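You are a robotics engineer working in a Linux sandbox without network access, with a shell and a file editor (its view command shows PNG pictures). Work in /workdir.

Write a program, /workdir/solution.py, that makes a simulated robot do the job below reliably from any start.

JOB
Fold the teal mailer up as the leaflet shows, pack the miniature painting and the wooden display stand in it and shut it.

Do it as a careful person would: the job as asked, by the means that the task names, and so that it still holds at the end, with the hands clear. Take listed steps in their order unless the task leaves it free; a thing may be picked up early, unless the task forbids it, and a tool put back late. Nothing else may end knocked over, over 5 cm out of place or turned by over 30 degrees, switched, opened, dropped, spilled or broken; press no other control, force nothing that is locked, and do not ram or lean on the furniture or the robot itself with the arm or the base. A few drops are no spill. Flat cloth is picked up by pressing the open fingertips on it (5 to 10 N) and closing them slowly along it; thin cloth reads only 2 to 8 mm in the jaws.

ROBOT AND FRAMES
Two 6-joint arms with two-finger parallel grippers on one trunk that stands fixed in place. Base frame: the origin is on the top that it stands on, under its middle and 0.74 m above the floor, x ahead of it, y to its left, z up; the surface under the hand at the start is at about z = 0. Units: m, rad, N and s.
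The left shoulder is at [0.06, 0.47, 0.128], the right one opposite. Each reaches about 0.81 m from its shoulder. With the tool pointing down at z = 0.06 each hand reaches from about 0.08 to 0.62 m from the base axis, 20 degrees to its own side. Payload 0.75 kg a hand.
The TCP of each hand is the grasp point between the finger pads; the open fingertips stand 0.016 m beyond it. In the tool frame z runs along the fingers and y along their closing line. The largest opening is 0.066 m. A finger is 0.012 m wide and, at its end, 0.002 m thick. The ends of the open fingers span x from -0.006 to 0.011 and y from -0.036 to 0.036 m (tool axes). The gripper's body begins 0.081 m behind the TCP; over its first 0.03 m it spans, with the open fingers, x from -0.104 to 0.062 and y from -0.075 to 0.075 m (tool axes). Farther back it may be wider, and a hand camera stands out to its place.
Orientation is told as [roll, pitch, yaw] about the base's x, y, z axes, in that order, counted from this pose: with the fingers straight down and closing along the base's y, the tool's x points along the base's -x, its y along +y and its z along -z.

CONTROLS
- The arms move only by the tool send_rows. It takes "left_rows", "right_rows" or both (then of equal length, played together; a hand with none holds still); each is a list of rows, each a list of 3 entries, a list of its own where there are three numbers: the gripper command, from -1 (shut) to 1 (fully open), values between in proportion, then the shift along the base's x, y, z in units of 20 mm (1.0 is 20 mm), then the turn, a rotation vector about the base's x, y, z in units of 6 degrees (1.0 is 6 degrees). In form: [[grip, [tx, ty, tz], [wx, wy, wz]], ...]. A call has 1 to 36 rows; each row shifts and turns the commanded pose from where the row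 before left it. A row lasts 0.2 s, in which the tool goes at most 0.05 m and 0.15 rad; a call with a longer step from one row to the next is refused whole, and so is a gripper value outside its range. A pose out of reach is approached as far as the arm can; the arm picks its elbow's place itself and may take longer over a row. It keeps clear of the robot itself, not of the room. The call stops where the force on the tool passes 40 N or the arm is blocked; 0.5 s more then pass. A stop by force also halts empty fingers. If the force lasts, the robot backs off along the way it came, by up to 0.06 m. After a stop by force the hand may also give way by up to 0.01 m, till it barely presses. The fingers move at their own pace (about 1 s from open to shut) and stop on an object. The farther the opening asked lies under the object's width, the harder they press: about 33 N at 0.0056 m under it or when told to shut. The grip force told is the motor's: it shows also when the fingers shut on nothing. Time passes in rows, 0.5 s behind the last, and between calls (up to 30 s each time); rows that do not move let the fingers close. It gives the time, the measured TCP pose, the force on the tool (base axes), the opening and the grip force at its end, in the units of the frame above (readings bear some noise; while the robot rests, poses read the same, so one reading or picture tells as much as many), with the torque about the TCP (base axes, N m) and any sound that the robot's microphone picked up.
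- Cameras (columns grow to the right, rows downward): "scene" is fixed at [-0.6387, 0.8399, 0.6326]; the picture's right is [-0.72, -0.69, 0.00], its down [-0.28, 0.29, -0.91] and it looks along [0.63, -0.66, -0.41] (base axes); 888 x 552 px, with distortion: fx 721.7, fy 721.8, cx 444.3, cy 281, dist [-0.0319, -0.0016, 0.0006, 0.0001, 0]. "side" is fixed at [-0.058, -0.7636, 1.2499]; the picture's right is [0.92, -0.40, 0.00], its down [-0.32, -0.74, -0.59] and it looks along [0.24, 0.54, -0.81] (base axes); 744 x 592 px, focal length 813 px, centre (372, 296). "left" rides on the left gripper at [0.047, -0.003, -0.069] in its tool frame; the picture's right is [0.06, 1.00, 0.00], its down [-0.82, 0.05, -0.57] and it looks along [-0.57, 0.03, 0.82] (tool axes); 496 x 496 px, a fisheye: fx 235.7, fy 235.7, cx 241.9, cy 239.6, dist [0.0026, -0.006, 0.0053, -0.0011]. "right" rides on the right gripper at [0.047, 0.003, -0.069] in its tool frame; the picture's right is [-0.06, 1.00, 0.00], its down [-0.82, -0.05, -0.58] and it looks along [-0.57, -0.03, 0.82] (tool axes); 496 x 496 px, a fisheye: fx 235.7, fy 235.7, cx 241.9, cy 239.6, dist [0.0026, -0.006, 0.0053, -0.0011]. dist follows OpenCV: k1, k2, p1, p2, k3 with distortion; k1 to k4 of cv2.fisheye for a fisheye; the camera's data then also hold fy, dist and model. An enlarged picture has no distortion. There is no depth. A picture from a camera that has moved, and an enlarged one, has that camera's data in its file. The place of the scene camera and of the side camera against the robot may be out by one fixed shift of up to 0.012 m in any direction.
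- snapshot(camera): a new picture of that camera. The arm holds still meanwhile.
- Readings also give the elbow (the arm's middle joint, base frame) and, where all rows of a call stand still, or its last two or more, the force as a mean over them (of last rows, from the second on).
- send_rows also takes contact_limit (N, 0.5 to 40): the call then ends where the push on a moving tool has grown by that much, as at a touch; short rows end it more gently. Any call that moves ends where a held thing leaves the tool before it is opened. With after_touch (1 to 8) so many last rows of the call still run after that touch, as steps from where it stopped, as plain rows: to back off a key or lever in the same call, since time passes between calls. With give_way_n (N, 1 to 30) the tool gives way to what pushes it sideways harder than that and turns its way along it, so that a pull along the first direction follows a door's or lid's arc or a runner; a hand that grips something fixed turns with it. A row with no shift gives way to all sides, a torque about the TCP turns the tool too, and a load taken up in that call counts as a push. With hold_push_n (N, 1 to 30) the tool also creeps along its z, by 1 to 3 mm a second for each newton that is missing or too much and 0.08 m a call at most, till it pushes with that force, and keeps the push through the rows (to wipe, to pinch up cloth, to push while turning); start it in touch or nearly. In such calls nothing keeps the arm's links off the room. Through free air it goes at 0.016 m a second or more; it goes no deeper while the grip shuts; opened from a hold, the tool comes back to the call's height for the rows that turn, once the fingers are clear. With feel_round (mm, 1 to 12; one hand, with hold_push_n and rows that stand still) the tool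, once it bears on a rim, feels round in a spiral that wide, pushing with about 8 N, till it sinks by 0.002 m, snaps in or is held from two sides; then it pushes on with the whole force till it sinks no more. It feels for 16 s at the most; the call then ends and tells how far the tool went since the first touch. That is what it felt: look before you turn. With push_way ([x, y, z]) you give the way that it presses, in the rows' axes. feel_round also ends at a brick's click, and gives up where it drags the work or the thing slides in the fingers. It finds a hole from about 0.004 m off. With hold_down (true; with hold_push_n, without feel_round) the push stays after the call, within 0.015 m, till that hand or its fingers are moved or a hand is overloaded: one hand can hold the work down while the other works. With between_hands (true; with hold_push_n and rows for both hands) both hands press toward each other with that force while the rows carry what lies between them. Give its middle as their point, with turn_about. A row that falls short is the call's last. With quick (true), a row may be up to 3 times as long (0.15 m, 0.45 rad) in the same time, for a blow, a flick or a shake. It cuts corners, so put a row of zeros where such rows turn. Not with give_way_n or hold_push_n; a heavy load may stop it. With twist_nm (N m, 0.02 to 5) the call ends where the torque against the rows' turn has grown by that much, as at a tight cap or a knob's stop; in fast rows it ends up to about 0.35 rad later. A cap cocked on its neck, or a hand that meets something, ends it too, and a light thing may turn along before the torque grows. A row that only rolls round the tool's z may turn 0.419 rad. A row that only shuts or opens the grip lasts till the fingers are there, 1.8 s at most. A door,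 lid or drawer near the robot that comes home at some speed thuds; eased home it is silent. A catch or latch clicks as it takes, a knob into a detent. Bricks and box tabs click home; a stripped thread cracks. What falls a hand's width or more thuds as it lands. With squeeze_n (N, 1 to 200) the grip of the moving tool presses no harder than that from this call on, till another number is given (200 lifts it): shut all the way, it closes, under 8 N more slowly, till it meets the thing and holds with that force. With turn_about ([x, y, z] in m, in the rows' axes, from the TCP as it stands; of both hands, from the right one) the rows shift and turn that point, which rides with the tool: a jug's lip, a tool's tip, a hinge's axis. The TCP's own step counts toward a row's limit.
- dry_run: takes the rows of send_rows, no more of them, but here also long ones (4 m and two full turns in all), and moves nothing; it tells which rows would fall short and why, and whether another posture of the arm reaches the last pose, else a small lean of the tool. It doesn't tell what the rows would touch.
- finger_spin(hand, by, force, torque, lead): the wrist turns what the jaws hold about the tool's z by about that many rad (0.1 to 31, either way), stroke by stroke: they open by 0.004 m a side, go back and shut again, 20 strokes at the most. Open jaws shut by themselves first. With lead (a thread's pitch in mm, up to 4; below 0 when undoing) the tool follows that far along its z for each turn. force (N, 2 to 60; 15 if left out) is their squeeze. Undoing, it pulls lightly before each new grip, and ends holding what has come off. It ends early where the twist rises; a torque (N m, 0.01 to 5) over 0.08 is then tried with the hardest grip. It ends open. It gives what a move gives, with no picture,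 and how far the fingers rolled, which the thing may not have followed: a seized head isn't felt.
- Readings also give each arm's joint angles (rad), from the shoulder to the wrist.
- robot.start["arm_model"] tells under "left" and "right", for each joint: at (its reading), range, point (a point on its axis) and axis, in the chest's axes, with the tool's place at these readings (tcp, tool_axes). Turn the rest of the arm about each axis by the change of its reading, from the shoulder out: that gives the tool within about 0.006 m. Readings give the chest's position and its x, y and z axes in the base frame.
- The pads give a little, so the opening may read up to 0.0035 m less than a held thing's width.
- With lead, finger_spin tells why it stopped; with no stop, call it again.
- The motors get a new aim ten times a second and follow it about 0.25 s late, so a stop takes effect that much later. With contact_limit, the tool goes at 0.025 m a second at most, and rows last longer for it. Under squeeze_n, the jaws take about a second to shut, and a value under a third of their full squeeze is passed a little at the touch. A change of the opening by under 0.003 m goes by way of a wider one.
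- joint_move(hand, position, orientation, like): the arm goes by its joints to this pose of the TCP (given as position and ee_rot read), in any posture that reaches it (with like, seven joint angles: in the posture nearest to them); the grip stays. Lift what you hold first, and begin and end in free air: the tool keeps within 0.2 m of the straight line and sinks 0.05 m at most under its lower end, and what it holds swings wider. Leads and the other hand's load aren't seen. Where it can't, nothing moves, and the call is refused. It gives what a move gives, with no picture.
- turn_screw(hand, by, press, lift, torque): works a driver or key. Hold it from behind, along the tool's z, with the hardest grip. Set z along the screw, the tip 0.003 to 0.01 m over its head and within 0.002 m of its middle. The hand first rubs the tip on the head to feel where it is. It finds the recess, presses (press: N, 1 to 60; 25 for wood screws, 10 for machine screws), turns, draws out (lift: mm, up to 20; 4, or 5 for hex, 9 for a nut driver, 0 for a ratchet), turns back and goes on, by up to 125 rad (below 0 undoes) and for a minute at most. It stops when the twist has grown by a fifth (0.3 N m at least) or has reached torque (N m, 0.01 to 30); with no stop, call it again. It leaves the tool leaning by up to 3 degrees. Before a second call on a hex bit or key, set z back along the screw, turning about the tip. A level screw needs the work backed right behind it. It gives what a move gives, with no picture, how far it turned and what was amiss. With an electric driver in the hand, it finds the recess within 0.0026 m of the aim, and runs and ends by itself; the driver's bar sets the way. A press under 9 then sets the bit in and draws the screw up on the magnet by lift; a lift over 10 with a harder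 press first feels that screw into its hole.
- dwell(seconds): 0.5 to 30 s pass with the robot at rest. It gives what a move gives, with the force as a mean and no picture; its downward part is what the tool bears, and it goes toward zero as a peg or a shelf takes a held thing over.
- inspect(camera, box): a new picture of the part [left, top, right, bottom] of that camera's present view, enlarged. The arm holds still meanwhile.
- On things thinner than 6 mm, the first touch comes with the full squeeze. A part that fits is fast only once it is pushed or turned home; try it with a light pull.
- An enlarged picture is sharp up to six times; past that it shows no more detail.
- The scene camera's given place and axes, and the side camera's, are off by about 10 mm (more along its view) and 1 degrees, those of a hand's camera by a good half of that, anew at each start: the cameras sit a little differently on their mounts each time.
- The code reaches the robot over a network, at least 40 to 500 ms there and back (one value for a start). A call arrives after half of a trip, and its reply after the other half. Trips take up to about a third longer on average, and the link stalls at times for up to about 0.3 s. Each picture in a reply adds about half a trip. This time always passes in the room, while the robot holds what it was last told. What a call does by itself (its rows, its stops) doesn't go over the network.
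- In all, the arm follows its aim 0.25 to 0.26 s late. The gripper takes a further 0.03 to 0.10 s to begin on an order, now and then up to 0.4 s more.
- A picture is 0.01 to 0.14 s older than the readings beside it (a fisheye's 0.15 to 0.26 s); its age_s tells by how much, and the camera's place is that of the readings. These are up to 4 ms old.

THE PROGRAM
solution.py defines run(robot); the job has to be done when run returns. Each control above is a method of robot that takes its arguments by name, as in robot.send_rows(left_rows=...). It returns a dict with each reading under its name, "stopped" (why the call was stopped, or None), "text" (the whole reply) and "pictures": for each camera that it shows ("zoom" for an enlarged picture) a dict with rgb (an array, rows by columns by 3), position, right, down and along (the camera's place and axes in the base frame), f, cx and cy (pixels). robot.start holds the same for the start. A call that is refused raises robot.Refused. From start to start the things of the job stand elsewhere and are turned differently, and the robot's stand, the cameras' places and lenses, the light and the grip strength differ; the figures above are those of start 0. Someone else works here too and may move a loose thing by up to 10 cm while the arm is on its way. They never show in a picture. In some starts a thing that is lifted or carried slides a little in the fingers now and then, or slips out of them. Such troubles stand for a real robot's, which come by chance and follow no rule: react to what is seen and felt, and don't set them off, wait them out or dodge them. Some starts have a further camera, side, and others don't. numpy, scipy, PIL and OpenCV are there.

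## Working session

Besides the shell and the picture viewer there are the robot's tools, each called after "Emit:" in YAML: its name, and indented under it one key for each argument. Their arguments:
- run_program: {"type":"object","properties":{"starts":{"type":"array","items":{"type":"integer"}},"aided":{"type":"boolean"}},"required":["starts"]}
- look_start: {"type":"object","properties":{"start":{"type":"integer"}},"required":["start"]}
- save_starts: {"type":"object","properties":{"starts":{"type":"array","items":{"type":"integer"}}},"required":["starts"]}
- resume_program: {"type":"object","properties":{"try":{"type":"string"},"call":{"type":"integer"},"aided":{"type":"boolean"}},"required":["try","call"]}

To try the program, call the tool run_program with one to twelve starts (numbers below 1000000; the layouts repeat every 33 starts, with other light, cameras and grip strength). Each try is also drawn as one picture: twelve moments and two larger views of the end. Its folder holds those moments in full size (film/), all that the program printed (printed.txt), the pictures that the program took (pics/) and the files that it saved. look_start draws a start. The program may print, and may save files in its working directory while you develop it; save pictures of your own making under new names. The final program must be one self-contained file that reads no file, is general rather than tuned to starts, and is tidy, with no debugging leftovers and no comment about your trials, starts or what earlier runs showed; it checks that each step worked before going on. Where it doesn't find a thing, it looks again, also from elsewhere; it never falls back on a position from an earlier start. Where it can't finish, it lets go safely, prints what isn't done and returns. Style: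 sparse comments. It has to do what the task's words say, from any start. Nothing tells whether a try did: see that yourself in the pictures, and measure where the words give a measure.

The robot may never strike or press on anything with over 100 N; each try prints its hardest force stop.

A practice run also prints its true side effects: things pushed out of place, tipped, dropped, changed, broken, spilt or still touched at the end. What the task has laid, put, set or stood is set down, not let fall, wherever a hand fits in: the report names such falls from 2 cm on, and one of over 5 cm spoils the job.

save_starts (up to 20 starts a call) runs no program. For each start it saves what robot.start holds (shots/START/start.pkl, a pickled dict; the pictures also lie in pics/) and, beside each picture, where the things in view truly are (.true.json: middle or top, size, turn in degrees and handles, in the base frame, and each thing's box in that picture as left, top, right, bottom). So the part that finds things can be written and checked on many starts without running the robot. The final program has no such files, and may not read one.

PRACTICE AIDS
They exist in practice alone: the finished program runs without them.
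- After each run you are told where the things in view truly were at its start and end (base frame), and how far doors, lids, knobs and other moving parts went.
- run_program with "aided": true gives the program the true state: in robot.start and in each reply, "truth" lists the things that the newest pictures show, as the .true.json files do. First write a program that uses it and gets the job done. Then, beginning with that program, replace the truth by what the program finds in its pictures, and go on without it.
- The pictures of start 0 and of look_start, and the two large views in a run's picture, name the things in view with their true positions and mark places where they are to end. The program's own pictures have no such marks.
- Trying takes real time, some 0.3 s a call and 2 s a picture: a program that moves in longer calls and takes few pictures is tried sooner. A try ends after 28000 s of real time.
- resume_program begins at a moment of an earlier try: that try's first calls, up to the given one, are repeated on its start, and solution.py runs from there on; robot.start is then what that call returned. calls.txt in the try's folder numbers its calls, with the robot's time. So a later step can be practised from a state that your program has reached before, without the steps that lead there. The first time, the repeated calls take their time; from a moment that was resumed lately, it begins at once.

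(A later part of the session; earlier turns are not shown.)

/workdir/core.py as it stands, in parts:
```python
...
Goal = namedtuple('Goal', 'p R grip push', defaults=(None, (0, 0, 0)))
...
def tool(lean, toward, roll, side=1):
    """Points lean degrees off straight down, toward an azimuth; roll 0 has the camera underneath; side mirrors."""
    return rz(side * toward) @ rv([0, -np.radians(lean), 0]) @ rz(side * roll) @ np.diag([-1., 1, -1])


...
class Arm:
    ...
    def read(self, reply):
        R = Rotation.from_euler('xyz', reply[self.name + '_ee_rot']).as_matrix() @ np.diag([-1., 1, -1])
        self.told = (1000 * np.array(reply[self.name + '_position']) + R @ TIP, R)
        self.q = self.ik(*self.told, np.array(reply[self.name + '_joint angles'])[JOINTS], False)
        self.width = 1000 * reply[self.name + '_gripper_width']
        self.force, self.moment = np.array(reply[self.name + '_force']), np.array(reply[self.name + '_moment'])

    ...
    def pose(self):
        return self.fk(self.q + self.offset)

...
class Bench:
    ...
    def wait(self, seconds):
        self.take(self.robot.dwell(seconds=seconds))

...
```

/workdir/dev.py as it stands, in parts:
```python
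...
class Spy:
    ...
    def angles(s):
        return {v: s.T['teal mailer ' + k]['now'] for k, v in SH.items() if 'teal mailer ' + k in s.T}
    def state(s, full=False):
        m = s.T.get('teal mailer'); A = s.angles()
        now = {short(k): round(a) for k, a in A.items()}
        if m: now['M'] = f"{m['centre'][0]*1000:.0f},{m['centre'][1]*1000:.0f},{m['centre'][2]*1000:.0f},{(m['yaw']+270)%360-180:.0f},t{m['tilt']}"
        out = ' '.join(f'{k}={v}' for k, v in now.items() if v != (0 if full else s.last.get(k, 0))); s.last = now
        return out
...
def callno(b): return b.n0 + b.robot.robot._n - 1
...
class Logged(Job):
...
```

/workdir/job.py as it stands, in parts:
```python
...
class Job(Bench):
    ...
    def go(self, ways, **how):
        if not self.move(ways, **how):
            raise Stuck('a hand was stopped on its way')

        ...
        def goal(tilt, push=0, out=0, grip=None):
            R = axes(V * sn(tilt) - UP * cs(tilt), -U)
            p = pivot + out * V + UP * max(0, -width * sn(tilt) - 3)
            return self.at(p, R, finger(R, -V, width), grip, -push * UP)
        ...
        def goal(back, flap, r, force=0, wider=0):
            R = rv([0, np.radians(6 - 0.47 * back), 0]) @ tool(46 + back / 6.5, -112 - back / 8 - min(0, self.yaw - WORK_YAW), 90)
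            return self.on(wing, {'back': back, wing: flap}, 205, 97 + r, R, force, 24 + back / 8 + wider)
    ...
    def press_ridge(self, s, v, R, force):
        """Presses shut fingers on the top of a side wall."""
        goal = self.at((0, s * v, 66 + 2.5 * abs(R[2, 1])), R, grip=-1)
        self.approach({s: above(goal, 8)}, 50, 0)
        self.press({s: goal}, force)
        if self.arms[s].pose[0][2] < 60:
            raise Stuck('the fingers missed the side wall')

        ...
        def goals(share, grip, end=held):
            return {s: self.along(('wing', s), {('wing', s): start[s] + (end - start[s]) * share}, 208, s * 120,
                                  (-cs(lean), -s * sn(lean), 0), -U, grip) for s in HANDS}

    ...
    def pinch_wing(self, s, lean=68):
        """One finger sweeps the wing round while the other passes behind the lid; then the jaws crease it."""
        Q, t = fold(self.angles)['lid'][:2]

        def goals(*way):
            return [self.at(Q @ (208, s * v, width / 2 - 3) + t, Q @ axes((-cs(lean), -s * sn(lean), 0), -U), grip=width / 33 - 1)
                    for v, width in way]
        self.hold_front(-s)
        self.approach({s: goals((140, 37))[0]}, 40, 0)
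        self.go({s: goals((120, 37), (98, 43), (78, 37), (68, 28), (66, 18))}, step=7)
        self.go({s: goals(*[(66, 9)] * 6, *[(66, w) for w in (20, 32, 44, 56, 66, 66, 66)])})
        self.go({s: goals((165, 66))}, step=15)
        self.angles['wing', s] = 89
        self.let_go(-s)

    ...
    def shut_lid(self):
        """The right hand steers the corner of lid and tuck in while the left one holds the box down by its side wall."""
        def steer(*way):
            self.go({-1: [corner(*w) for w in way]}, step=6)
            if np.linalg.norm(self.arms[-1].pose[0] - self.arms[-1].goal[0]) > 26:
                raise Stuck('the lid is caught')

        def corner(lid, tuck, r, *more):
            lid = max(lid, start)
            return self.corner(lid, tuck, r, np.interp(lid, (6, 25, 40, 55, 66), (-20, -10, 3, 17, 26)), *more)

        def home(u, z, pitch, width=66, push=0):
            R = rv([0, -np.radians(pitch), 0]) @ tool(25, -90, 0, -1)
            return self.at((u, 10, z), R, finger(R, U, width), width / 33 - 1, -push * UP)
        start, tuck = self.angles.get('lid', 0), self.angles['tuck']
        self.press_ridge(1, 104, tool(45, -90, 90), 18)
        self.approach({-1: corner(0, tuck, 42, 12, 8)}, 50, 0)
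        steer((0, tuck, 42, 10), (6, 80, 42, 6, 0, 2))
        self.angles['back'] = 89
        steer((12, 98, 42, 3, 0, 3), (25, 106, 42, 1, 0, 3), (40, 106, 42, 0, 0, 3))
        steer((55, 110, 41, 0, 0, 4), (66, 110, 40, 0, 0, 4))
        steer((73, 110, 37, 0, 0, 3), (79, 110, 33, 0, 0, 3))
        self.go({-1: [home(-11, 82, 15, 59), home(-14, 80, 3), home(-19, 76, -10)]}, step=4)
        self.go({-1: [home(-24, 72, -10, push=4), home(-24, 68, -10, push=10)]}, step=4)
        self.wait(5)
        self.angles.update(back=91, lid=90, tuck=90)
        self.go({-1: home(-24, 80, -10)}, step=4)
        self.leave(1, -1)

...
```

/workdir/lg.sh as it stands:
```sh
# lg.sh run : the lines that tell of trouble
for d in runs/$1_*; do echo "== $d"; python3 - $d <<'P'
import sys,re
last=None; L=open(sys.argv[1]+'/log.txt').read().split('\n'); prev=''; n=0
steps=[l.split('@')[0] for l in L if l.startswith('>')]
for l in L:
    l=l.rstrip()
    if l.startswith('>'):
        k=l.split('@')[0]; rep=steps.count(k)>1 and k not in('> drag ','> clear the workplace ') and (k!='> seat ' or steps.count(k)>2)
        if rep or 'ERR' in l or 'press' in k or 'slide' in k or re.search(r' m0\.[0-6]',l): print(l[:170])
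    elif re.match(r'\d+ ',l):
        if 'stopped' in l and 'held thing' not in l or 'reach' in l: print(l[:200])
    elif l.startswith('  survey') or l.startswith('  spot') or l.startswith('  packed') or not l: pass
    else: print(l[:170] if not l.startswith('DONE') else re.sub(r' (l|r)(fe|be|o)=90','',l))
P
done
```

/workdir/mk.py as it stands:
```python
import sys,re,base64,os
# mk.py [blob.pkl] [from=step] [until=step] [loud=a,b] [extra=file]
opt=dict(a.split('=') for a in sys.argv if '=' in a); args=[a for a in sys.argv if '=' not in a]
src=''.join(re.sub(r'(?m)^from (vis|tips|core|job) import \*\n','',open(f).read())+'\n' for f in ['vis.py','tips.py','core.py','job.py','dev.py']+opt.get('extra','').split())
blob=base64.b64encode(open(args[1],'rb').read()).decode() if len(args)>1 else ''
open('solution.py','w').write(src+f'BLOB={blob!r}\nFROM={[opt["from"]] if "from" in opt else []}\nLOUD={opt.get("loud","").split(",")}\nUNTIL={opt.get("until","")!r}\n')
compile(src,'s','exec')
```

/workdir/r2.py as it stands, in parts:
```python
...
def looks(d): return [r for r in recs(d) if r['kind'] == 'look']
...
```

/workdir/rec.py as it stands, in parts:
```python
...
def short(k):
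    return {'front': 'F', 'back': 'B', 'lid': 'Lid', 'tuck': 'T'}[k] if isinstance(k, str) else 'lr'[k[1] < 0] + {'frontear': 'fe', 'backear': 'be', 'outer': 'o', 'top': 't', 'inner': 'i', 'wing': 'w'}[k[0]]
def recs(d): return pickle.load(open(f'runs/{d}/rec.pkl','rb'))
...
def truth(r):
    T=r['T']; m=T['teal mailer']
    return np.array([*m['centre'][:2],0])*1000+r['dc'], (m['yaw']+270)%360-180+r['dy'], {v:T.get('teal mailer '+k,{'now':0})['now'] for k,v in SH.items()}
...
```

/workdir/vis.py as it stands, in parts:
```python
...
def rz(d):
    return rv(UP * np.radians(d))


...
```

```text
truly, at the start (base frame, m): teal mailer middle [0.181, 0.0, 0.002], turned -73.0 degrees; miniature painting middle [0.366, 0.282, 0.008], turned -175.0 degrees; teal mailer inside top [0.184, 0.002, 0.003], turned -73.0 degrees; wooden display stand middle [0.023, -0.207, 0.008], turned 160.0 degrees; teal mailer right back ear middle [0.313, -0.099, 0.002], turned to 0.0 degrees (shut 90.0, open 0.0); teal mailer right wall top middle [0.233, -0.166, 0.002], turned to 0.0 degrees (shut 90.0, open 0.0); teal mailer right inner wall middle [0.243, -0.199, 0.002], turned to 0.0 degrees (shut 90.0, open 0.0); teal mailer right outer wall middle [0.222, -0.133, 0.002], turned to 0.0 degrees (shut 90.0, open 0.0); teal mailer left lid wing middle [0.332, 0.174, 0.002], turned to 0.0 degrees (shut 90.0, open 0.0); teal mailer right lid wing middle [0.404, -0.056, 0.002], turned to 0.0 degrees (shut 90.0, open 0.0); teal mailer left back ear middle [0.233, 0.158, 0.002], turned to 0.0 degrees (shut 90.0, open 0.0); teal mailer lid middle [0.366, 0.058, 0.002], turned to -0.0 degrees (shut 90.0, open 0.0); teal mailer back wall middle [0.274, 0.03, 0.002], turned to -0.0 degrees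 (shut 90.0, open 0.0); orange colour block middle [0.338, -0.34, 0.008], turned -7.0 degrees; teal mailer left outer wall middle [0.139, 0.134, 0.002], turned to 0.0 degrees (shut 90.0, open 0.0); teal mailer right front ear middle [0.128, -0.157, 0.002], turned to -0.0 degrees (shut 90.0, open 0.0)
truly, at the end (base frame, m): teal mailer middle [0.238, 0.013, 0.002], turned -95.0 degrees; miniature painting middle [0.238, 0.046, 0.011], turned -5.0 degrees; teal mailer inside top [0.242, 0.013, 0.003], turned -95.0 degrees; wooden display stand middle [0.236, -0.025, 0.011], turned -5.0 degrees; teal mailer left wall top middle [0.246, 0.118, 0.064], turned to 93.0 degrees (shut 90.0, open 0.0); teal mailer right wall top middle [0.229, -0.091, 0.064], turned to 92.7 degrees (shut 90.0, open 0.0); teal mailer left front ear middle [0.208, 0.121, 0.033], turned to 89.6 degrees (shut 90.0, open 0.0); teal mailer left outer wall middle [0.246, 0.122, 0.033], turned to 89.6 degrees (shut 90.0, open 0.0); teal mailer left lid wing middle [0.245, 0.111, 0.039], turned to 89.0 degrees (shut 90.0, open 0.0); teal mailer right front ear middle [0.191, -0.088, 0.033], turned to 89.6 degrees (shut 90.0, open 0.0); teal mailer left inner wall middle [0.246, 0.114, 0.033], turned to 86.4 degrees (shut 90.0, open 0.0); teal mailer right outer wall middle [0.229, -0.095, 0.033], turned to 89.6 degrees (shut 90.0, open 0.0); teal mailer right lid wing middle [0.229, -0.084, 0.039], turned to 89.0 degrees (shut 90.0, open 0.0); teal mailer right inner wall middle [0.23, -0.088, 0.033], turned to 86.7 degrees (shut 90.0, open 0.0); teal mailer left back ear middle [0.282, 0.115, 0.031], turned to 89.6 degrees (shut 90.0, open 0.0); teal mailer right back ear middle [0.265, -0.094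, 0.031], turned to 89.6 degrees (shut 90.0, open 0.0)
truly, parts that move: teal mailer right back ear turns from 90 (shut) to 0 (open) degrees: 0 at the start, 0 to 144.6 on the way, 89.6 at the end; teal mailer right wall top turns from 90 (shut) to 0 (open) degrees: 0 at the start, 0 to 98.1 on the way, 92.7 at the end; teal mailer right inner wall turns from 90 (shut) to 0 (open) degrees: 0 at the start, 0 to 108.9 on the way, 86.7 at the end; teal mailer right outer wall turns from 90 (shut) to 0 (open) degrees: 0 at the start, 0 to 90.4 on the way, 89.6 at the end; teal mailer left lid wing turns from 90 (shut) to 0 (open) degrees: 0 at the start, 0 to 155.5 on the way, 89 at the end; teal mailer right lid wing turns from 90 (shut) to 0 (open) degrees: 0 at the start, 0 to 151.7 on the way, 89 at the end; teal mailer left back ear turns from 90 (shut) to 0 (open) degrees: 0 at the start, 0 to 140.6 on the way, 89.6 at the end; teal mailer lid turns from 90 (shut) to 0 (open) degrees: -0 at the start, -2.1 to 90.8 on the way, 90.8 at the end

start 341: the program ran to its end; ended at 1136 s after 477 calls; force stops 0; side effects: none; picture: runs/093_start341/film.png
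truly, at the start (base frame, m): teal mailer middle [0.196, -0.067, 0.002], turned -69.0 degrees; miniature painting middle [0.318, 0.318, 0.008], turned 98.0 degrees; teal mailer inside top [0.2, -0.066, 0.003], turned -69.0 degrees; wooden display stand middle [0.014, -0.305, 0.008], turned -74.0 degrees; teal mailer left lid wing middle [0.337, 0.114, 0.002], turned to 0.0 degrees (shut 90.0, open 0.0); teal mailer lid middle [0.378, 0.001, 0.002], turned to -0.0 degrees (shut 90.0, open 0.0); teal mailer left back ear middle [0.239, 0.093, 0.002], turned to 0.0 degrees (shut 90.0, open 0.0); teal mailer back wall middle [0.288, -0.033, 0.002], turned to -0.0 degrees (shut 90.0, open 0.0); teal mailer tuck flap middle [0.465, 0.033, 0.002], turned to -0.0 degrees (shut 90.0, open 0.0); blue colour block middle [0.538, 0.12, 0.008], turned -177.0 degrees; teal mailer right lid wing middle [0.422, -0.112, 0.002], turned to 0.0 degrees (shut 90.0, open 0.0); teal mailer left outer wall middle [0.147, 0.064, 0.002], turned to 0.0 degrees (shut 90.0, open 0.0); teal mailer left wall top middle [0.135, 0.096, 0.002], turned to 0.0 degrees (shut 90.0, open 0.0); teal mailer right back ear middle [0.334, -0.16, 0.002], turned to 0.0 degrees (shut 90.0, open 0.0); teal mailer left inner wall middle [0.123, 0.129, 0.002], turned to 0.0 degrees (shut 90.0, open 0.0); teal mailer right wall top middle [0.257, -0.231, 0.002], turned to 0.0 degrees (shut 90.0, open 0.0)
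truly, at the end (base frame, m): teal mailer middle [0.253, 0.007, 0.002], turned -94.0 degrees; miniature painting middle [0.258, 0.042, 0.011], turned 176.0 degrees; teal mailer inside top [0.257, 0.007, 0.003], turned -94.0 degrees; wooden display stand middle [0.25, -0.028, 0.011], turned -4.0 degrees; teal mailer left wall top middle [0.26, 0.112, 0.064], turned to 94.9 degrees (shut 90.0, open 0.0); teal mailer right wall top middle [0.245, -0.098, 0.064], turned to 92.3 degrees (shut 90.0, open 0.0); teal mailer left front ear middle [0.222, 0.115, 0.033], turned to 89.6 degrees (shut 90.0, open 0.0); teal mailer right front ear middle [0.207, -0.095, 0.033], turned to 89.6 degrees (shut 90.0, open 0.0); teal mailer left outer wall middle [0.261, 0.115, 0.033], turned to 89.6 degrees (shut 90.0, open 0.0); teal mailer left lid wing middle [0.259, 0.105, 0.039], turned to 88.5 degrees (shut 90.0, open 0.0); teal mailer right outer wall middle [0.245, -0.101, 0.033], turned to 89.6 degrees (shut 90.0, open 0.0); teal mailer right lid wing middle [0.245, -0.09, 0.039], turned to 89.1 degrees (shut 90.0, open 0.0); teal mailer left inner wall middle [0.26, 0.109, 0.033], turned to 85.2 degrees (shut 90.0, open 0.0); teal mailer right inner wall middle [0.246, -0.094, 0.033], turned to 87.0 degrees (shut 90.0, open 0.0); teal mailer right back ear middle [0.281, -0.1, 0.031], turned to 89.6 degrees (shut 90.0, open 0.0); teal mailer left back ear middle [0.296, 0.109, 0.031], turned to 89.6 degrees (shut 90.0, open 0.0)
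truly, parts that move: teal mailer left lid wing turns from 90 (shut) to 0 (open) degrees: 0 at the start, 0 to 158.2 on the way, 88.5 at the end; teal mailer lid turns from 90 (shut) to 0 (open) degrees: -0 at the start, -3.8 to 90.8 on the way, 90.8 at the end; teal mailer left back ear turns from 90 (shut) to 0 (open) degrees: 0 at the start, 0 to 141.2 on the way, 89.6 at the end; teal mailer back wall turns from 90 (shut) to 0 (open) degrees: -0 at the start, -0.1 to 132.5 on the way, 91.2 at the end; teal mailer tuck flap turns from 90 (shut) to 0 (open) degrees: -0 at the start, -0 to 121.4 on the way, 88.8 at the end; teal mailer right lid wing turns from 90 (shut) to 0 (open) degrees: 0 at the start, -0.1 to 156.7 on the way, 89.1 at the end; teal mailer left outer wall turns from 90 (shut) to 0 (open) degrees: 0 at the start, 0 to 90.4 on the way, 89.6 at the end; teal mailer left wall top turns from 90 (shut) to 0 (open) degrees: 0 at the start, 0 to 98.2 on the way, 94.9 at the end

start 342: the program ran to its end; ended at 1158 s after 489 calls; force stops 1, the hardest at 40 N; side effects: none; picture: runs/093_start342/film.png
truly, at the start (base frame, m): teal mailer middle [0.163, 0.093, 0.002], turned -91.0 degrees; miniature painting middle [0.314, 0.383, 0.008], turned 176.0 degrees; teal mailer inside top [0.167, 0.093, 0.003], turned -91.0 degrees; wooden display stand middle [0.236, -0.267, 0.008], turned -158.0 degrees; teal mailer right back ear middle [0.257, -0.044, 0.002], turned to 0.0 degrees (shut 90.0, open 0.0); teal mailer right lid wing middle [0.357, -0.031, 0.002], turned to 0.0 degrees (shut 90.0, open 0.0); teal mailer right outer wall middle [0.161, -0.047, 0.002], turned to 0.0 degrees (shut 90.0, open 0.0);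 teal mailer back wall middle [0.262, 0.091, 0.002], turned to -0.0 degrees (shut 90.0, open 0.0); teal mailer right wall top middle [0.16, -0.082, 0.002], turned to 0.0 degrees (shut 90.0, open 0.0); teal mailer lid middle [0.358, 0.089, 0.002], turned to -0.0 degrees (shut 90.0, open 0.0); teal mailer right inner wall middle [0.159, -0.116, 0.002], turned to 0.0 degrees (shut 90.0, open 0.0); orange colour block middle [0.338, -0.24, 0.008], turned -7.0 degrees; teal mailer tuck flap middle [0.451, 0.087, 0.002], turned to -0.0 degrees (shut 90.0, open 0.0); teal mailer left lid wing middle [0.362, 0.21, 0.002], turned to 0.0 degrees (shut 90.0, open 0.0); teal mailer right front ear middle [0.064, -0.04, 0.002], turned to -0.0 degrees (shut 90.0, open 0.0); teal mailer left back ear middle [0.263, 0.226, 0.002], turned to 0.0 degrees (shut 90.0, open 0.0)
truly, at the end (base frame, m): teal mailer middle [0.236, 0.041, 0.002], turned -94.0 degrees; miniature painting middle [0.237, 0.077, 0.011], turned -3.0 degrees; teal mailer inside top [0.24, 0.041, 0.003], turned -94.0 degrees; wooden display stand middle [0.233, 0.007, 0.011], turned 176.0 degrees; teal mailer left wall top middle [0.243, 0.146, 0.064], turned to 93.9 degrees (shut 90.0, open 0.0); teal mailer left front ear middle [0.205, 0.148, 0.033], turned to 89.6 degrees (shut 90.0, open 0.0); teal mailer left lid wing middle [0.243, 0.138, 0.039], turned to 88.9 degrees (shut 90.0, open 0.0); teal mailer left outer wall middle [0.243, 0.149, 0.033], turned to 89.6 degrees (shut 90.0, open 0.0); teal mailer left inner wall middle [0.242, 0.142, 0.033], turned to 85.6 degrees (shut 90.0, open 0.0); teal mailer right wall top middle [0.229, -0.064, 0.064], turned to 92.0 degrees (shut 90.0, open 0.0); teal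 mailer left back ear middle [0.279, 0.144, 0.032], turned to 89.6 degrees (shut 90.0, open 0.0); teal mailer lid middle [0.238, 0.041, 0.062], turned to 92.0 degrees (shut 90.0, open 0.0); teal mailer right front ear middle [0.191, -0.061, 0.033], turned to 89.6 degrees (shut 90.0, open 0.0); teal mailer right outer wall middle [0.229, -0.067, 0.033], turned to 89.6 degrees (shut 90.0, open 0.0); teal mailer right lid wing middle [0.231, -0.056, 0.039], turned to 89.0 degrees (shut 90.0, open 0.0); teal mailer right inner wall middle [0.23, -0.06, 0.033], turned to 87.3 degrees (shut 90.0, open 0.0)
truly, parts that move: teal mailer right back ear turns from 90 (shut) to 0 (open) degrees: 0 at the start, 0 to 143.5 on the way, 89.6 at the end; teal mailer right lid wing turns from 90 (shut) to 0 (open) degrees: 0 at the start, 0 to 156.4 on the way, 89 at the end; teal mailer right outer wall turns from 90 (shut) to 0 (open) degrees: 0 at the start, 0 to 90.4 on the way, 89.6 at the end; teal mailer back wall turns from 90 (shut) to 0 (open) degrees: -0 at the start, -0.1 to 90.9 on the way, 88.9 at the end; teal mailer right wall top turns from 90 (shut) to 0 (open) degrees: 0 at the start, 0 to 99.7 on the way, 92 at the end; teal mailer lid turns from 90 (shut) to 0 (open) degrees: -0 at the start, -2 to 92.1 on the way, 92 at the end; teal mailer right inner wall turns from 90 (shut) to 0 (open) degrees: 0 at the start, 0 to 107.9 on the way, 87.3 at the end; teal mailer tuck flap turns from 90 (shut) to 0 (open) degrees: -0 at the start, -0 to 111.8 on the way, 87.4 at the end

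start 343: the program ran to its end; ended at 1020 s after 500 calls; force stops 0; side effects: none; picture: runs/093_start343/film.png
truly, at the start (base frame, m): teal mailer middle [0.159, 0.015, 0.002], turned -93.0 degrees; miniature painting middle [0.506, 0.272, 0.008], turned -131.0 degrees; teal mailer inside top [0.163, 0.014, 0.003], turned -93.0 degrees; wooden display stand middle [0.236, -0.323, 0.008], turned 137.0 degrees; teal mailer right lid wing middle [0.349, -0.116, 0.002], turned to 0.0 degrees (shut 90.0, open 0.0); teal mailer right back ear middle [0.249, -0.125, 0.002], turned to 0.0 degrees (shut 90.0, open 0.0); orange colour block middle [0.338, -0.29, 0.008], turned -7.0 degrees; teal mailer lid middle [0.353, 0.004, 0.002], turned to -0.0 degrees (shut 90.0, open 0.0); teal mailer right wall top middle [0.15, -0.16, 0.002], turned to 0.0 degrees (shut 90.0, open 0.0); teal mailer right outer wall middle [0.152, -0.125, 0.002], turned to 0.0 degrees (shut 90.0, open 0.0); teal mailer right inner wall middle [0.148, -0.194, 0.002], turned to 0.0 degrees (shut 90.0, open 0.0); teal mailer back wall middle [0.257, 0.009, 0.002], turned to -0.0 degrees (shut 90.0, open 0.0); teal mailer tuck flap middle [0.446, -0.001, 0.002], turned to -0.0 degrees (shut 90.0, open 0.0); leaflet middle [0.523, -0.355, 0.133], turned -87.0 degrees; teal mailer right front ear middle [0.056, -0.115, 0.002], turned to -0.0 degrees (shut 90.0, open 0.0); teal mailer left lid wing middle [0.361, 0.125, 0.002], turned to 0.0 degrees (shut 90.0, open 0.0)
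truly, at the end (base frame, m): teal mailer middle [0.24, 0.017, 0.002], turned -94.0 degrees; miniature painting middle [0.244, 0.053, 0.011], turned 177.0 degrees; teal mailer inside top [0.244, 0.016, 0.003], turned -94.0 degrees; wooden display stand middle [0.236, -0.02, 0.011], turned -5.0 degrees; teal mailer left wall top middle [0.248, 0.122, 0.064], turned to 94.2 degrees (shut 90.0, open 0.0); teal mailer right wall top middle [0.232, -0.088, 0.064], turned to 93.2 degrees (shut 90.0, open 0.0); teal mailer left front ear middle [0.21, 0.124, 0.033], turned to 89.6 degrees (shut 90.0, open 0.0); teal mailer left lid wing middle [0.247, 0.114, 0.039], turned to 89.1 degrees (shut 90.0, open 0.0); teal mailer left outer wall middle [0.248, 0.125, 0.033], turned to 89.6 degrees (shut 90.0, open 0.0); teal mailer left inner wall middle [0.247, 0.118, 0.033], turned to 85.2 degrees (shut 90.0, open 0.0); teal mailer right front ear middle [0.194, -0.085, 0.033], turned to 89.6 degrees (shut 90.0, open 0.0); teal mailer right outer wall middle [0.232, -0.092, 0.033], turned to 89.6 degrees (shut 90.0, open 0.0); teal mailer right lid wing middle [0.232, -0.08, 0.039], turned to 89.0 degrees (shut 90.0, open 0.0); teal mailer right inner wall middle [0.232, -0.084, 0.033], turned to 86.1 degrees (shut 90.0, open 0.0); teal mailer left back ear middle [0.283, 0.119, 0.031], turned to 89.6 degrees (shut 90.0, open 0.0); teal mailer right back ear middle [0.268, -0.091, 0.031], turned to 89.6 degrees (shut 90.0, open 0.0)
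truly, parts that move: teal mailer right lid wing turns from 90 (shut) to 0 (open) degrees: 0 at the start, 0 to 150.4 on the way, 89 at the end; teal mailer right back ear turns from 90 (shut) to 0 (open) degrees: 0 at the start, -0.1 to 141.1 on the way, 89.6 at the end; teal mailer lid turns from 90 (shut) to 0 (open) degrees: -0 at the start, -1.5 to 90.8 on the way, 90.8 at the end; teal mailer right wall top turns from 90 (shut) to 0 (open) degrees: 0 at the start, 0 to 99.4 on the way, 93.2 at the end; teal mailer right outer wall turns from 90 (shut) to 0 (open) degrees: 0 at the start, 0 to 90.4 on the way, 89.6 at the end; teal mailer right inner wall turns from 90 (shut) to 0 (open) degrees: 0 at the start, 0 to 110.5 on the way, 86.1 at the end; teal mailer back wall turns from 90 (shut) to 0 (open) degrees: -0 at the start, -0.1 to 131.5 on the way, 91.2 at the end; teal mailer tuck flap turns from 90 (shut) to 0 (open) degrees: -0 at the start, -0 to 123.9 on the way, 88.8 at the end
```

```bash
cd /workdir && bash lg.sh 093 | grep -v "^cal\|aside" | cut -c1-160; grep -h "back wall" runs/093_start33[1356]/log.txt | cut -c1-120
```

```text
== runs/093_start330
DONE 1076.6 F=87 B=91 Lid=91 T=89 lt=94 li=86 lw=89 rt=94 ri=85 rw=90 M=240,29,2,1,t0
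== runs/093_start331
6 L[41 167 53] e[1 -3 3] F[-2 -1 2] w66.1 R[39 -173 51] e[-1 -3 1] F[4 0 -1] w66.0 M=196,64,2,33,t0  left hand out of reach, approached as far as the arm can: r
Backing off: the fingers missed the display stand.
DONE 1028.2 F=87 B=86 Lid=96 T=84 lt=95 li=85 lw=89 rt=89 ri=91 rw=89 M=235,38,2,-7,t0
== runs/093_start332
DONE 976.0 F=87 B=89 Lid=92 T=87 lt=95 li=84 lw=89 rt=94 ri=85 rw=89 M=232,10,2,-6,t0
== runs/093_start333
DONE 1105.0 F=88 B=90 Lid=91 T=88 lt=95 li=85 lw=89 rt=91 ri=88 rw=89 M=242,33,2,-3,t0
== runs/093_start335
> raise the left wall @252 B=60 lfe=77 lbe=78 rfe=74 M=240,38,2,-1,t0
> raise the left wall @267
DONE 1135.5 F=87 B=91 Lid=91 T=89 lt=95 li=84 lw=90 rt=92 ri=88 rw=89 M=245,38,2,-3,t0
== runs/093_start336
DONE 1016.2 F=88 B=91 Lid=91 T=89 lt=95 li=85 lw=90 rt=92 ri=88 rw=89 M=229,44,2,-5,t0
== runs/093_start337
DONE 1012.0 F=88 B=91 Lid=91 T=89 lt=94 li=86 lw=89 rt=93 ri=86 rw=89 M=239,45,2,-4,t0
== runs/093_start338
DONE 1149.8 F=87 B=91 Lid=91 T=89 lt=94 li=86 lw=89 rt=91 ri=88 rw=91 M=245,4,2,-5,t0
== runs/093_start339
DONE 956.3 F=87 B=91 Lid=91 T=89 lt=93 li=86 lw=89 rt=93 ri=87 rw=89 M=238,13,2,-5,t0
== runs/093_start341
> pry up the left wing @53 M=178,-15,2,29,t0
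> pry up the left wing @71
DONE 1135.6 F=87 B=91 Lid=91 T=89 lt=95 li=85 lw=88 rt=92 ri=87 rw=89 M=253,7,2,-4,t0
== runs/093_start342
104 L[-8 94 3] e[-8 6 -1] F[1 -1 0] w0.0 R[-12 -83 4] e[-12 5 0] F[-2 -3 0] w0.1 B=35 M=164,90,2,-2,t0 stopped in row 3 (left hand): the force on the tool passe
Backing off: a hand was stopped on its way.
DONE 1158.0 F=87 B=89 Lid=92 T=87 lt=94 li=86 lw=89 rt=92 ri=87 rw=89 M=236,41,2,-4,t0
== runs/093_start343
Backing off: the lid is caught.
> tuck the lid in @469 B=91 Lid=4 T=67 lt=95 li=85 rt=93 M=208,-5,2,-3,t0  {lt: -14, li: 13, rt: -12, ri: 12}
> slide_box @479   {lt: -13, li: 13, rt: -12, ri: 12}
> tuck the lid in @499 Lid=91 T=89 lt=94  {lt: -13, li: 13, rt: -12, ri: 12}
DONE 1020.3 F=87 B=91 Lid=91 T=89 lt=94 li=85 lw=89 rt=93 ri=86 rw=89 M=240,17,2,-4,t0
> fold up the back wall @170 B=70 Lid=1 lw=24 M=234,36,2,-2,t0   
> fold up the back wall @144 F=22 B=71 Lid=1 lfe=-1 lw=22 M=242,37,2,-2,t0   
> fold up the back wall @147 B=69 Lid=1 lfe=-1 lw=24 M=239,42,2,-1,t0   
> fold up the back wall @159 B=72 Lid=1 lw=20 M=243,40,2,-4,t0   
```

```bash
cd /workdir && awk '/^> pack the display/{p=1} p' runs/093_start343/log.txt | cut -c1-150; echo; grep -n -B3 -A6 "fingers missed" runs/093_start331/log.txt | cut -c1-150; for r in 091_start241 086_start245; do awk '/^> bend the wings/{p=1} p' runs/$r/log.txt | head -4| cut -c1-150; done
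```

```text
> pack the display stand @389 M=235,-4,2,-1,t0  {lt: -12, li: 12, rt: -11, ri: 10} 
> bend the wings @402 Lid=0 lw=53 rw=51 M=235,-2,2,-2,t0  {lt: -12, li: 12, rt: -11, ri: 10} 
> bend the tuck @420 Lid=1 T=56 lw=52 M=235,-1,2,-3,t0  {lt: -12, li: 12, rt: -11, ri: 10} 
> crease the right wing @436 Lid=3 rw=89 M=239,3,2,-1,t0  {lt: -12, li: 12, rt: -11, ri: 10} 
> crease the left wing @452 Lid=-1 lw=89 rt=94 ri=86 M=238,-3,2,-1,t0  {lt: -12, li: 12, rt: -13, ri: 12} 
Backing off: the lid is caught.
> tuck the lid in @469 B=91 Lid=4 T=67 lt=95 li=85 rt=93 M=208,-5,2,-3,t0  {lt: -14, li: 13, rt: -12, ri: 12} 
470 L[-67 95 97] e[2 -2 1] F[0 -1 1] w33.2  
471 L[-69 62 48] e[-1 0 0] F[-1 3 1] w33.2  
472 L[-68 61 48] e[0 -1 1] F[-1 2 0] w2.3  
473 L[-69 62 48] e[-1 0 1] F[1 -5 -1] w2.6 M=239,16,2,-4,t0 
474 L[-69 108 107] e[1 2 -1] F[1 -3 -1] w36.3 M=240,17,2,-4,t0 
> slide_box @479   {lt: -13, li: 13, rt: -12, ri: 12} 
> tuck the lid in @499 Lid=91 T=89 lt=94  {lt: -13, li: 13, rt: -12, ri: 12} 
DONE 1020.3 F=87 B=91 Lid=91 T=89 lfe=90 lbe=90 lo=90 lt=94 li=85 lw=89 rfe=90 rbe=90 ro=90 rt=93 ri=86 rw=89 M=240,17,2,-4,t0

2-cal 25 [196.  64.  33.] [4.1 0.7 0.1] sights [0.9 0.3] [1.9 0.4]
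3-  survey painting [272. 398.  22.] [ 7. -2. -4.]
4-  survey display stand [ 106. -195.   46.] [ 8. -3. -4.]
5:Backing off: the fingers missed the display stand.
6-> clear the workplace @49    
7-> clear the workplace @60    
8-> pry up the left wing @78 lw=22 M=198,61,2,32,t0   
9-> lift the lid @94 B=38 Lid=1 lw=27 M=198,60,2,32,t0   
10-> drag @110 B=35 Lid=-1 M=217,53,2,17,t0   
11-> drag @124 B=34 M=220,52,2,13,t0   
> bend the wings @424 Lid=-1 lw=53 rw=53 M=246,22,2,0,t0  {lt: -13, li: 13, rt: -11, ri: 11} 
> bend the tuck @442 B=88 Lid=0 T=56 M=248,23,2,0,t0  {lt: -13, li: 13, rt: -11, ri: 11} 
> crease the right wing @458 F=87 Lid=1 rw=87 M=250,28,2,1,t0  {lt: -12, li: 13, rt: -11, ri: 11} 
> crease the left wing @474 lw=89 rt=93 ri=86 M=253,24,2,2,t0  {lt: -12, li: 13, rt: -12, ri: 12} 
> bend the wings @376 Lid=0 lw=52 rw=52 M=233,25,2,-2,t0  {lt: -11, li: 11, rt: -7, ri: 6} 
> bend the tuck @394 B=87 Lid=1 T=54 M=235,26,2,-2,t0  {lt: -11, li: 11, rt: -7, ri: 6} 
> crease the right wing @410 li=86 rw=89 M=239,31,2,0,t0  {lt: -11, li: 12, rt: -7, ri: 6} 
> crease the left wing @426 Lid=-1 li=87 lw=89 rt=91 ri=88 M=235,26,2,2,t0  {lt: -11, li: 11, rt: -10, ri: 10} 
```

```bash
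cd /workdir && cat rec.py | head -30; python3 - <<'E'
from r2 import *
for d in ['093_start343','091_start241','086_start245','093_start339','093_start338','093_start332','093_start330']:
    r=[r for r in looks(d) if r['name']=='crease the left wing'][-1]
    T=r['T']; f=r['found']; t=truth(r)
    print(d,r['call'],(f[0]-t.centre)[:2],round(f[1]-t.yaw,1),{k:(round(f[2][k],1),round(t.angles[k],1)) for k in ['back','lid','tuck',('wing',1),('wing',-1),('top',1),('inner',1),('top',-1),('inner',-1)]})
E
```

```text
import pickle, cv2, numpy as np
from job import *
SH = {'front wall': 'front', 'back wall': 'back', 'lid': 'lid', 'tuck flap': 'tuck'}
for _s, _n in HANDS.items():
    for _a, _b in {'front ear': 'frontear', 'back ear': 'backear', 'outer wall': 'outer', 'wall top': 'top', 'inner wall': 'inner', 'lid wing': 'wing'}.items():
        SH[_n + ' ' + _a] = (_b, _s)
def short(k):
    return {'front': 'F', 'back': 'B', 'lid': 'Lid', 'tuck': 'T'}[k] if isinstance(k, str) else 'lr'[k[1] < 0] + {'frontear': 'fe', 'backear': 'be', 'outer': 'o', 'top': 't', 'inner': 'i', 'wing': 'w'}[k[0]]
def recs(d): return pickle.load(open(f'runs/{d}/rec.pkl','rb'))
def view(r,s):
    png,pic,cam=r[s]; v=View(dict(pic,rgb=cv2.imdecode(png,1))); v.p,v.R=cam; return v
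def truth(r):
    T=r['T']; m=T['teal mailer']
    return np.array([*m['centre'][:2],0])*1000+r['dc'], (m['yaw']+270)%360-180+r['dy'], {v:T.get('teal mailer '+k,{'now':0})['now'] for k,v in SH.items()}
_vi = View.__init__
def _vj(s, pic): _vi(s, pic); s.pic = pic
View.__init__ = _vj
093_start343 452 [-0.1  0.6] 0.5 {'back': (np.float64(86.2), 86.8), 'lid': (np.float64(0.6), -0.8), 'tuck': (np.float64(56.7), 55.8), ('wing', 1): (np.float64(88.9), 89.1), ('wing', -1): (np.float64(88.6), 88.7), ('top', 1): (np.float64(81.3), 93.5), ('inner', 1): (np.float64(97.9), 85.9), ('top', -1): (np.float64(81.0), 93.7), ('inner', -1): (np.float64(98.0), 85.7)}
091_start241 474 [-0.5  1.3] 0.1 {'back': (np.float64(88.2), 88.5), 'lid': (np.float64(1.2), 1.1), 'tuck': (np.float64(56.7), 55.6), ('wing', 1): (np.float64(87.9), 88.7), ('wing', -1): (np.float64(87.3), 86.9), ('top', 1): (np.float64(81.5), 93.9), ('inner', 1): (np.float64(98.0), 85.4), ('top', -1): (np.float64(80.7), 93.2), ('inner', -1): (np.float64(98.0), 86.1)}
086_start245 426 [-0.3  0.4] -0.7 {'back': (np.float64(86.7), 87.4), 'lid': (np.float64(-0.2), -0.6), 'tuck': (np.float64(56.7), 53.9), ('wing', 1): (np.float64(88.4), 88.9), ('wing', -1): (np.float64(89.5), 89.1), ('top', 1): (np.float64(81.4), 92.8), ('inner', 1): (np.float64(98.0), 86.6), ('top', -1): (np.float64(81.0), 91.1), ('inner', -1): (np.float64(98.0), 88.3)}
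093_start339 424 [ 0.9 -1.3] 0.1 {'back': (np.float64(86.1), 85.9), 'lid': (np.float64(0.4), -0.9), 'tuck': (np.float64(58.3), 56.2), ('wing', 1): (np.float64(87.2), 89.0), ('wing', -1): (np.float64(88.1), 88.0), ('top', 1): (np.float64(80.9), 92.6), ('inner', 1): (np.float64(98.0), 86.7), ('top', -1): (np.float64(80.8), 93.3), ('inner', -1): (np.float64(98.0), 86.1)}
093_start338 454 [ 0.9 -2. ] -0.6 {'back': (np.float64(87.2), 87.4), 'lid': (np.float64(-0.5), -1.4), 'tuck': (np.float64(56.7), 54.4), ('wing', 1): (np.float64(88.7), 89.3), ('wing', -1): (np.float64(90.4), 91.0), ('top', 1): (np.float64(81.3), 93.1), ('inner', 1): (np.float64(98.0), 86.3), ('top', -1): (np.float64(80.6), 91.4), ('inner', -1): (np.float64(98.0), 87.9)}
093_start332 428 [ 0.7 -0. ] -0.1 {'back': (np.float64(87.5), 87.3), 'lid': (np.float64(-0.8), -0.8), 'tuck': (np.float64(56.7), 55.6), ('wing', 1): (np.float64(87.2), 88.4), ('wing', -1): (np.float64(87.1), 87.8), ('top', 1): (np.float64(80.7), 94.0), ('inner', 1): (np.float64(98.0), 85.3), ('top', -1): (np.float64(80.9), 94.6), ('inner', -1): (np.float64(98.0), 84.7)}
093_start330 427 [-0.7 -0.2] 0.6 {'back': (np.float64(86.7), 87.2), 'lid': (np.float64(1.8), 0.8), 'tuck': (np.float64(56.7), 56.0), ('wing', 1): (np.float64(88.8), 89.3), ('wing', -1): (np.float64(89.4), 89.7), ('top', 1): (np.float64(81.3), 93.4), ('inner', 1): (np.float64(98.0), 85.9), ('top', -1): (np.float64(80.9), 94.5), ('inner', -1): (np.float64(98.0), 84.9)}
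```

```bash
cd /workdir && python3 - <<'E'
from r2 import *
import glob
for d in sorted(glob.glob('runs/093*'))[:6]:
    r=looks(d[5:])[-1]; T=r['T']; m=T['teal mailer']; c=np.array(m['centre'])*1000; yaw=(m['yaw']+270)%360-180
    print(d[5:],yaw,[ (k[0]+k.split()[1][0], ((np.array(T['teal mailer '+k]['centre'])*1000-c)@rz(yaw)).round(1)[1]) for k in ['left lid wing','left inner wall','left wall top','left outer wall','right lid wing','right inner wall','right wall top','right outer wall']])
print({k:(np.array(v['size'])*1000 if v.get('size') else None) for k,v in T.items() if 'left' in k or 'lid' in k})
E
```

```text
093_start330 1.0 [('ll', np.float64(97.0)), ('li', np.float64(101.0)), ('lw', np.float64(105.0)), ('lo', np.float64(108.0)), ('rl', np.float64(-97.0)), ('ri', np.float64(-101.0)), ('rw', np.float64(-105.0)), ('ro', np.float64(-109.0))]
093_start331 -7.0 [('ll', np.float64(97.2)), ('li', np.float64(101.6)), ('lw', np.float64(104.7)), ('lo', np.float64(107.7)), ('rl', np.float64(-98.1)), ('ri', np.float64(-101.7)), ('rw', np.float64(-105.7)), ('ro', np.float64(-108.8))]
093_start332 -6.0 [('ll', np.float64(96.7)), ('li', np.float64(100.6)), ('lw', np.float64(104.7)), ('lo', np.float64(107.7)), ('rl', np.float64(-97.4)), ('ri', np.float64(-101.6)), ('rw', np.float64(-105.6)), ('ro', np.float64(-108.7))]
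093_start333 -3.0 [('ll', np.float64(98.1)), ('li', np.float64(102.1)), ('lw', np.float64(105.1)), ('lo', np.float64(109.1)), ('rl', np.float64(-97.1)), ('ri', np.float64(-101.1)), ('rw', np.float64(-105.1)), ('ro', np.float64(-108.1))]
093_start335 -3.0 [('ll', np.float64(97.1)), ('li', np.float64(101.1)), ('lw', np.float64(105.1)), ('lo', np.float64(108.1)), ('rl', np.float64(-97.2)), ('ri', np.float64(-101.1)), ('rw', np.float64(-105.2)), ('ro', np.float64(-109.2))]
093_start336 -5.0 [('ll', np.float64(97.3)), ('li', np.float64(102.4)), ('lw', np.float64(105.5)), ('lo', np.float64(108.5)), ('rl', np.float64(-97.5)), ('ri', np.float64(-101.5)), ('rw', np.float64(-104.5)), ('ro', np.float64(-108.5))]
{'teal mailer right lid wing': None, 'teal mailer lid': None, 'teal mailer left lid wing': None, 'teal mailer left back ear': None, 'teal mailer left wall top': None, 'teal mailer left outer wall': None, 'teal mailer left inner wall': None, 'teal mailer left front ear': None}
```

```bash
cd /workdir && python3 - <<'E'
from r2 import *
for d,lo,hi in (('093_start331',20,62),('091_start109',415,455)):
  for r in recs(d):
    if lo<r['call']<hi:
        t=r['T']['wooden display stand']; print(d,r['kind'],r['call'],t['centre'],t['yaw'],t['tilt'])
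E
sed -n 30,46p runs/093_start331/calls.txt | tr '\n' ';'; grep -h "^> crease" runs/09[0-3]*/log.txt | grep -o " [lr]w=[0-9]*" | sort | uniq -c
```

```text
093_start331 survey 29 [0.106, -0.195, 0.008] 46.0 0
093_start331 spot 36 [0.106, -0.195, 0.008] 46.0 0
093_start331 spot 39 [0.106, -0.195, 0.008] 46.0 0
093_start331 look 49 [0.015, -0.193, 0.008] 48.0 0
093_start331 survey 53 [0.015, -0.193, 0.008] 48.0 0
093_start331 look 60 [0.015, -0.193, 0.008] 48.0 0
091_start109 survey 419 [0.146, -0.337, 0.008] -123.0 0
091_start109 spot 425 [0.146, -0.337, 0.008] -123.0 0
091_start109 spot 428 [0.146, -0.337, 0.008] -123.0 0
091_start109 look 438 [0.21, -0.316, 0.008] -122.0 0
091_start109 survey 442 [0.21, -0.316, 0.008] -122.0 0
091_start109 spot 447 [0.21, -0.316, 0.008] -122.0 0
091_start109 spot 450 [0.21, -0.316, 0.008] -122.0 0
30 56.5 s dry_run;31 56.6 s dry_run;32 58.9 s send_rows;33 59.1 s dry_run;34 63.7 s send_rows;35 64.7 s dwell;36 64.8 s snapshot;37 66.3 s send_rows;38 67.3 s dwell;39 67.4 s snapshot;40 68.9 s send_rows;41 70.4 s send_rows;42 72.4 s send_rows;43 73.5 s send_rows;44 75.5 s send_rows;45 80.9 s send_rows;46 82.0 s dwell;      1  lw=52
      1  lw=53
      5  lw=88
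     13  lw=89
      2  lw=90
      3  rw=87
      8  rw=88
      7  rw=89
      1  rw=90
      1  rw=91
```

```bash
cd /workdir && python3 - <<'E'
s=open('job.py').read()
def rep(a,b):
    global s
    assert s.count(a)==1,a
    s=s.replace(a,b)
rep("""            if np.linalg.norm(self.arms[-1].pose[0] - self.arms[-1].goal[0]) > 26:
                raise""","""            if np.linalg.norm(right.pose[0] - right.goal[0]) > 26:
                self.go({-1: Goal(*right.pose)})
                raise""")
rep("""        start, tuck = self.angles.get('lid', 0), self.angles['tuck']
        self.press_ridge(1, 104, tool(45, -90, 90), 18)
""","""        start, tuck, left, right = self.angles.get('lid', 0), self.angles['tuck'], self.arms[1], self.arms[-1]
        self.press_ridge(1, 104, tool(45, -90, 90), 18)
        self.go({1: Goal(*left.goal, push=left.push + 5 * rz(self.yaw) @ V)})  # draws the wall out of the wing's way
""")
rep("""        self.go({s: goals(*[(66, 9)] * 6, *[(66, w) for w in (20, 32, 44, 56, 66, 66, 66)])})
""","""        self.go({s: goals(*[(66, 8)] * 3)})
        self.wait(8)
        self.go({s: goals(*[(66, w) for w in (20, 32, 44, 56, 66, 66, 66)])})
""")
open('job.py','w').write(s)
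E
cat > x2.py <<'E'
_retreat = Job.retreat
def retreat(b):
    if b.what == 'tuck the lid in':
        for c in ('scene', 'left', 'right'): b.robot.snapshot(camera=c)
        print('   at', callno(b), b.robot.state(True), {short(k): a for k, a in b.robot.angles().items()})
    _retreat(b)
Logged.retreat = retreat
E
python3 mk.py loud=again,tuck_the,crease_the_right extra=x2.py
```

```text
(no output)
```

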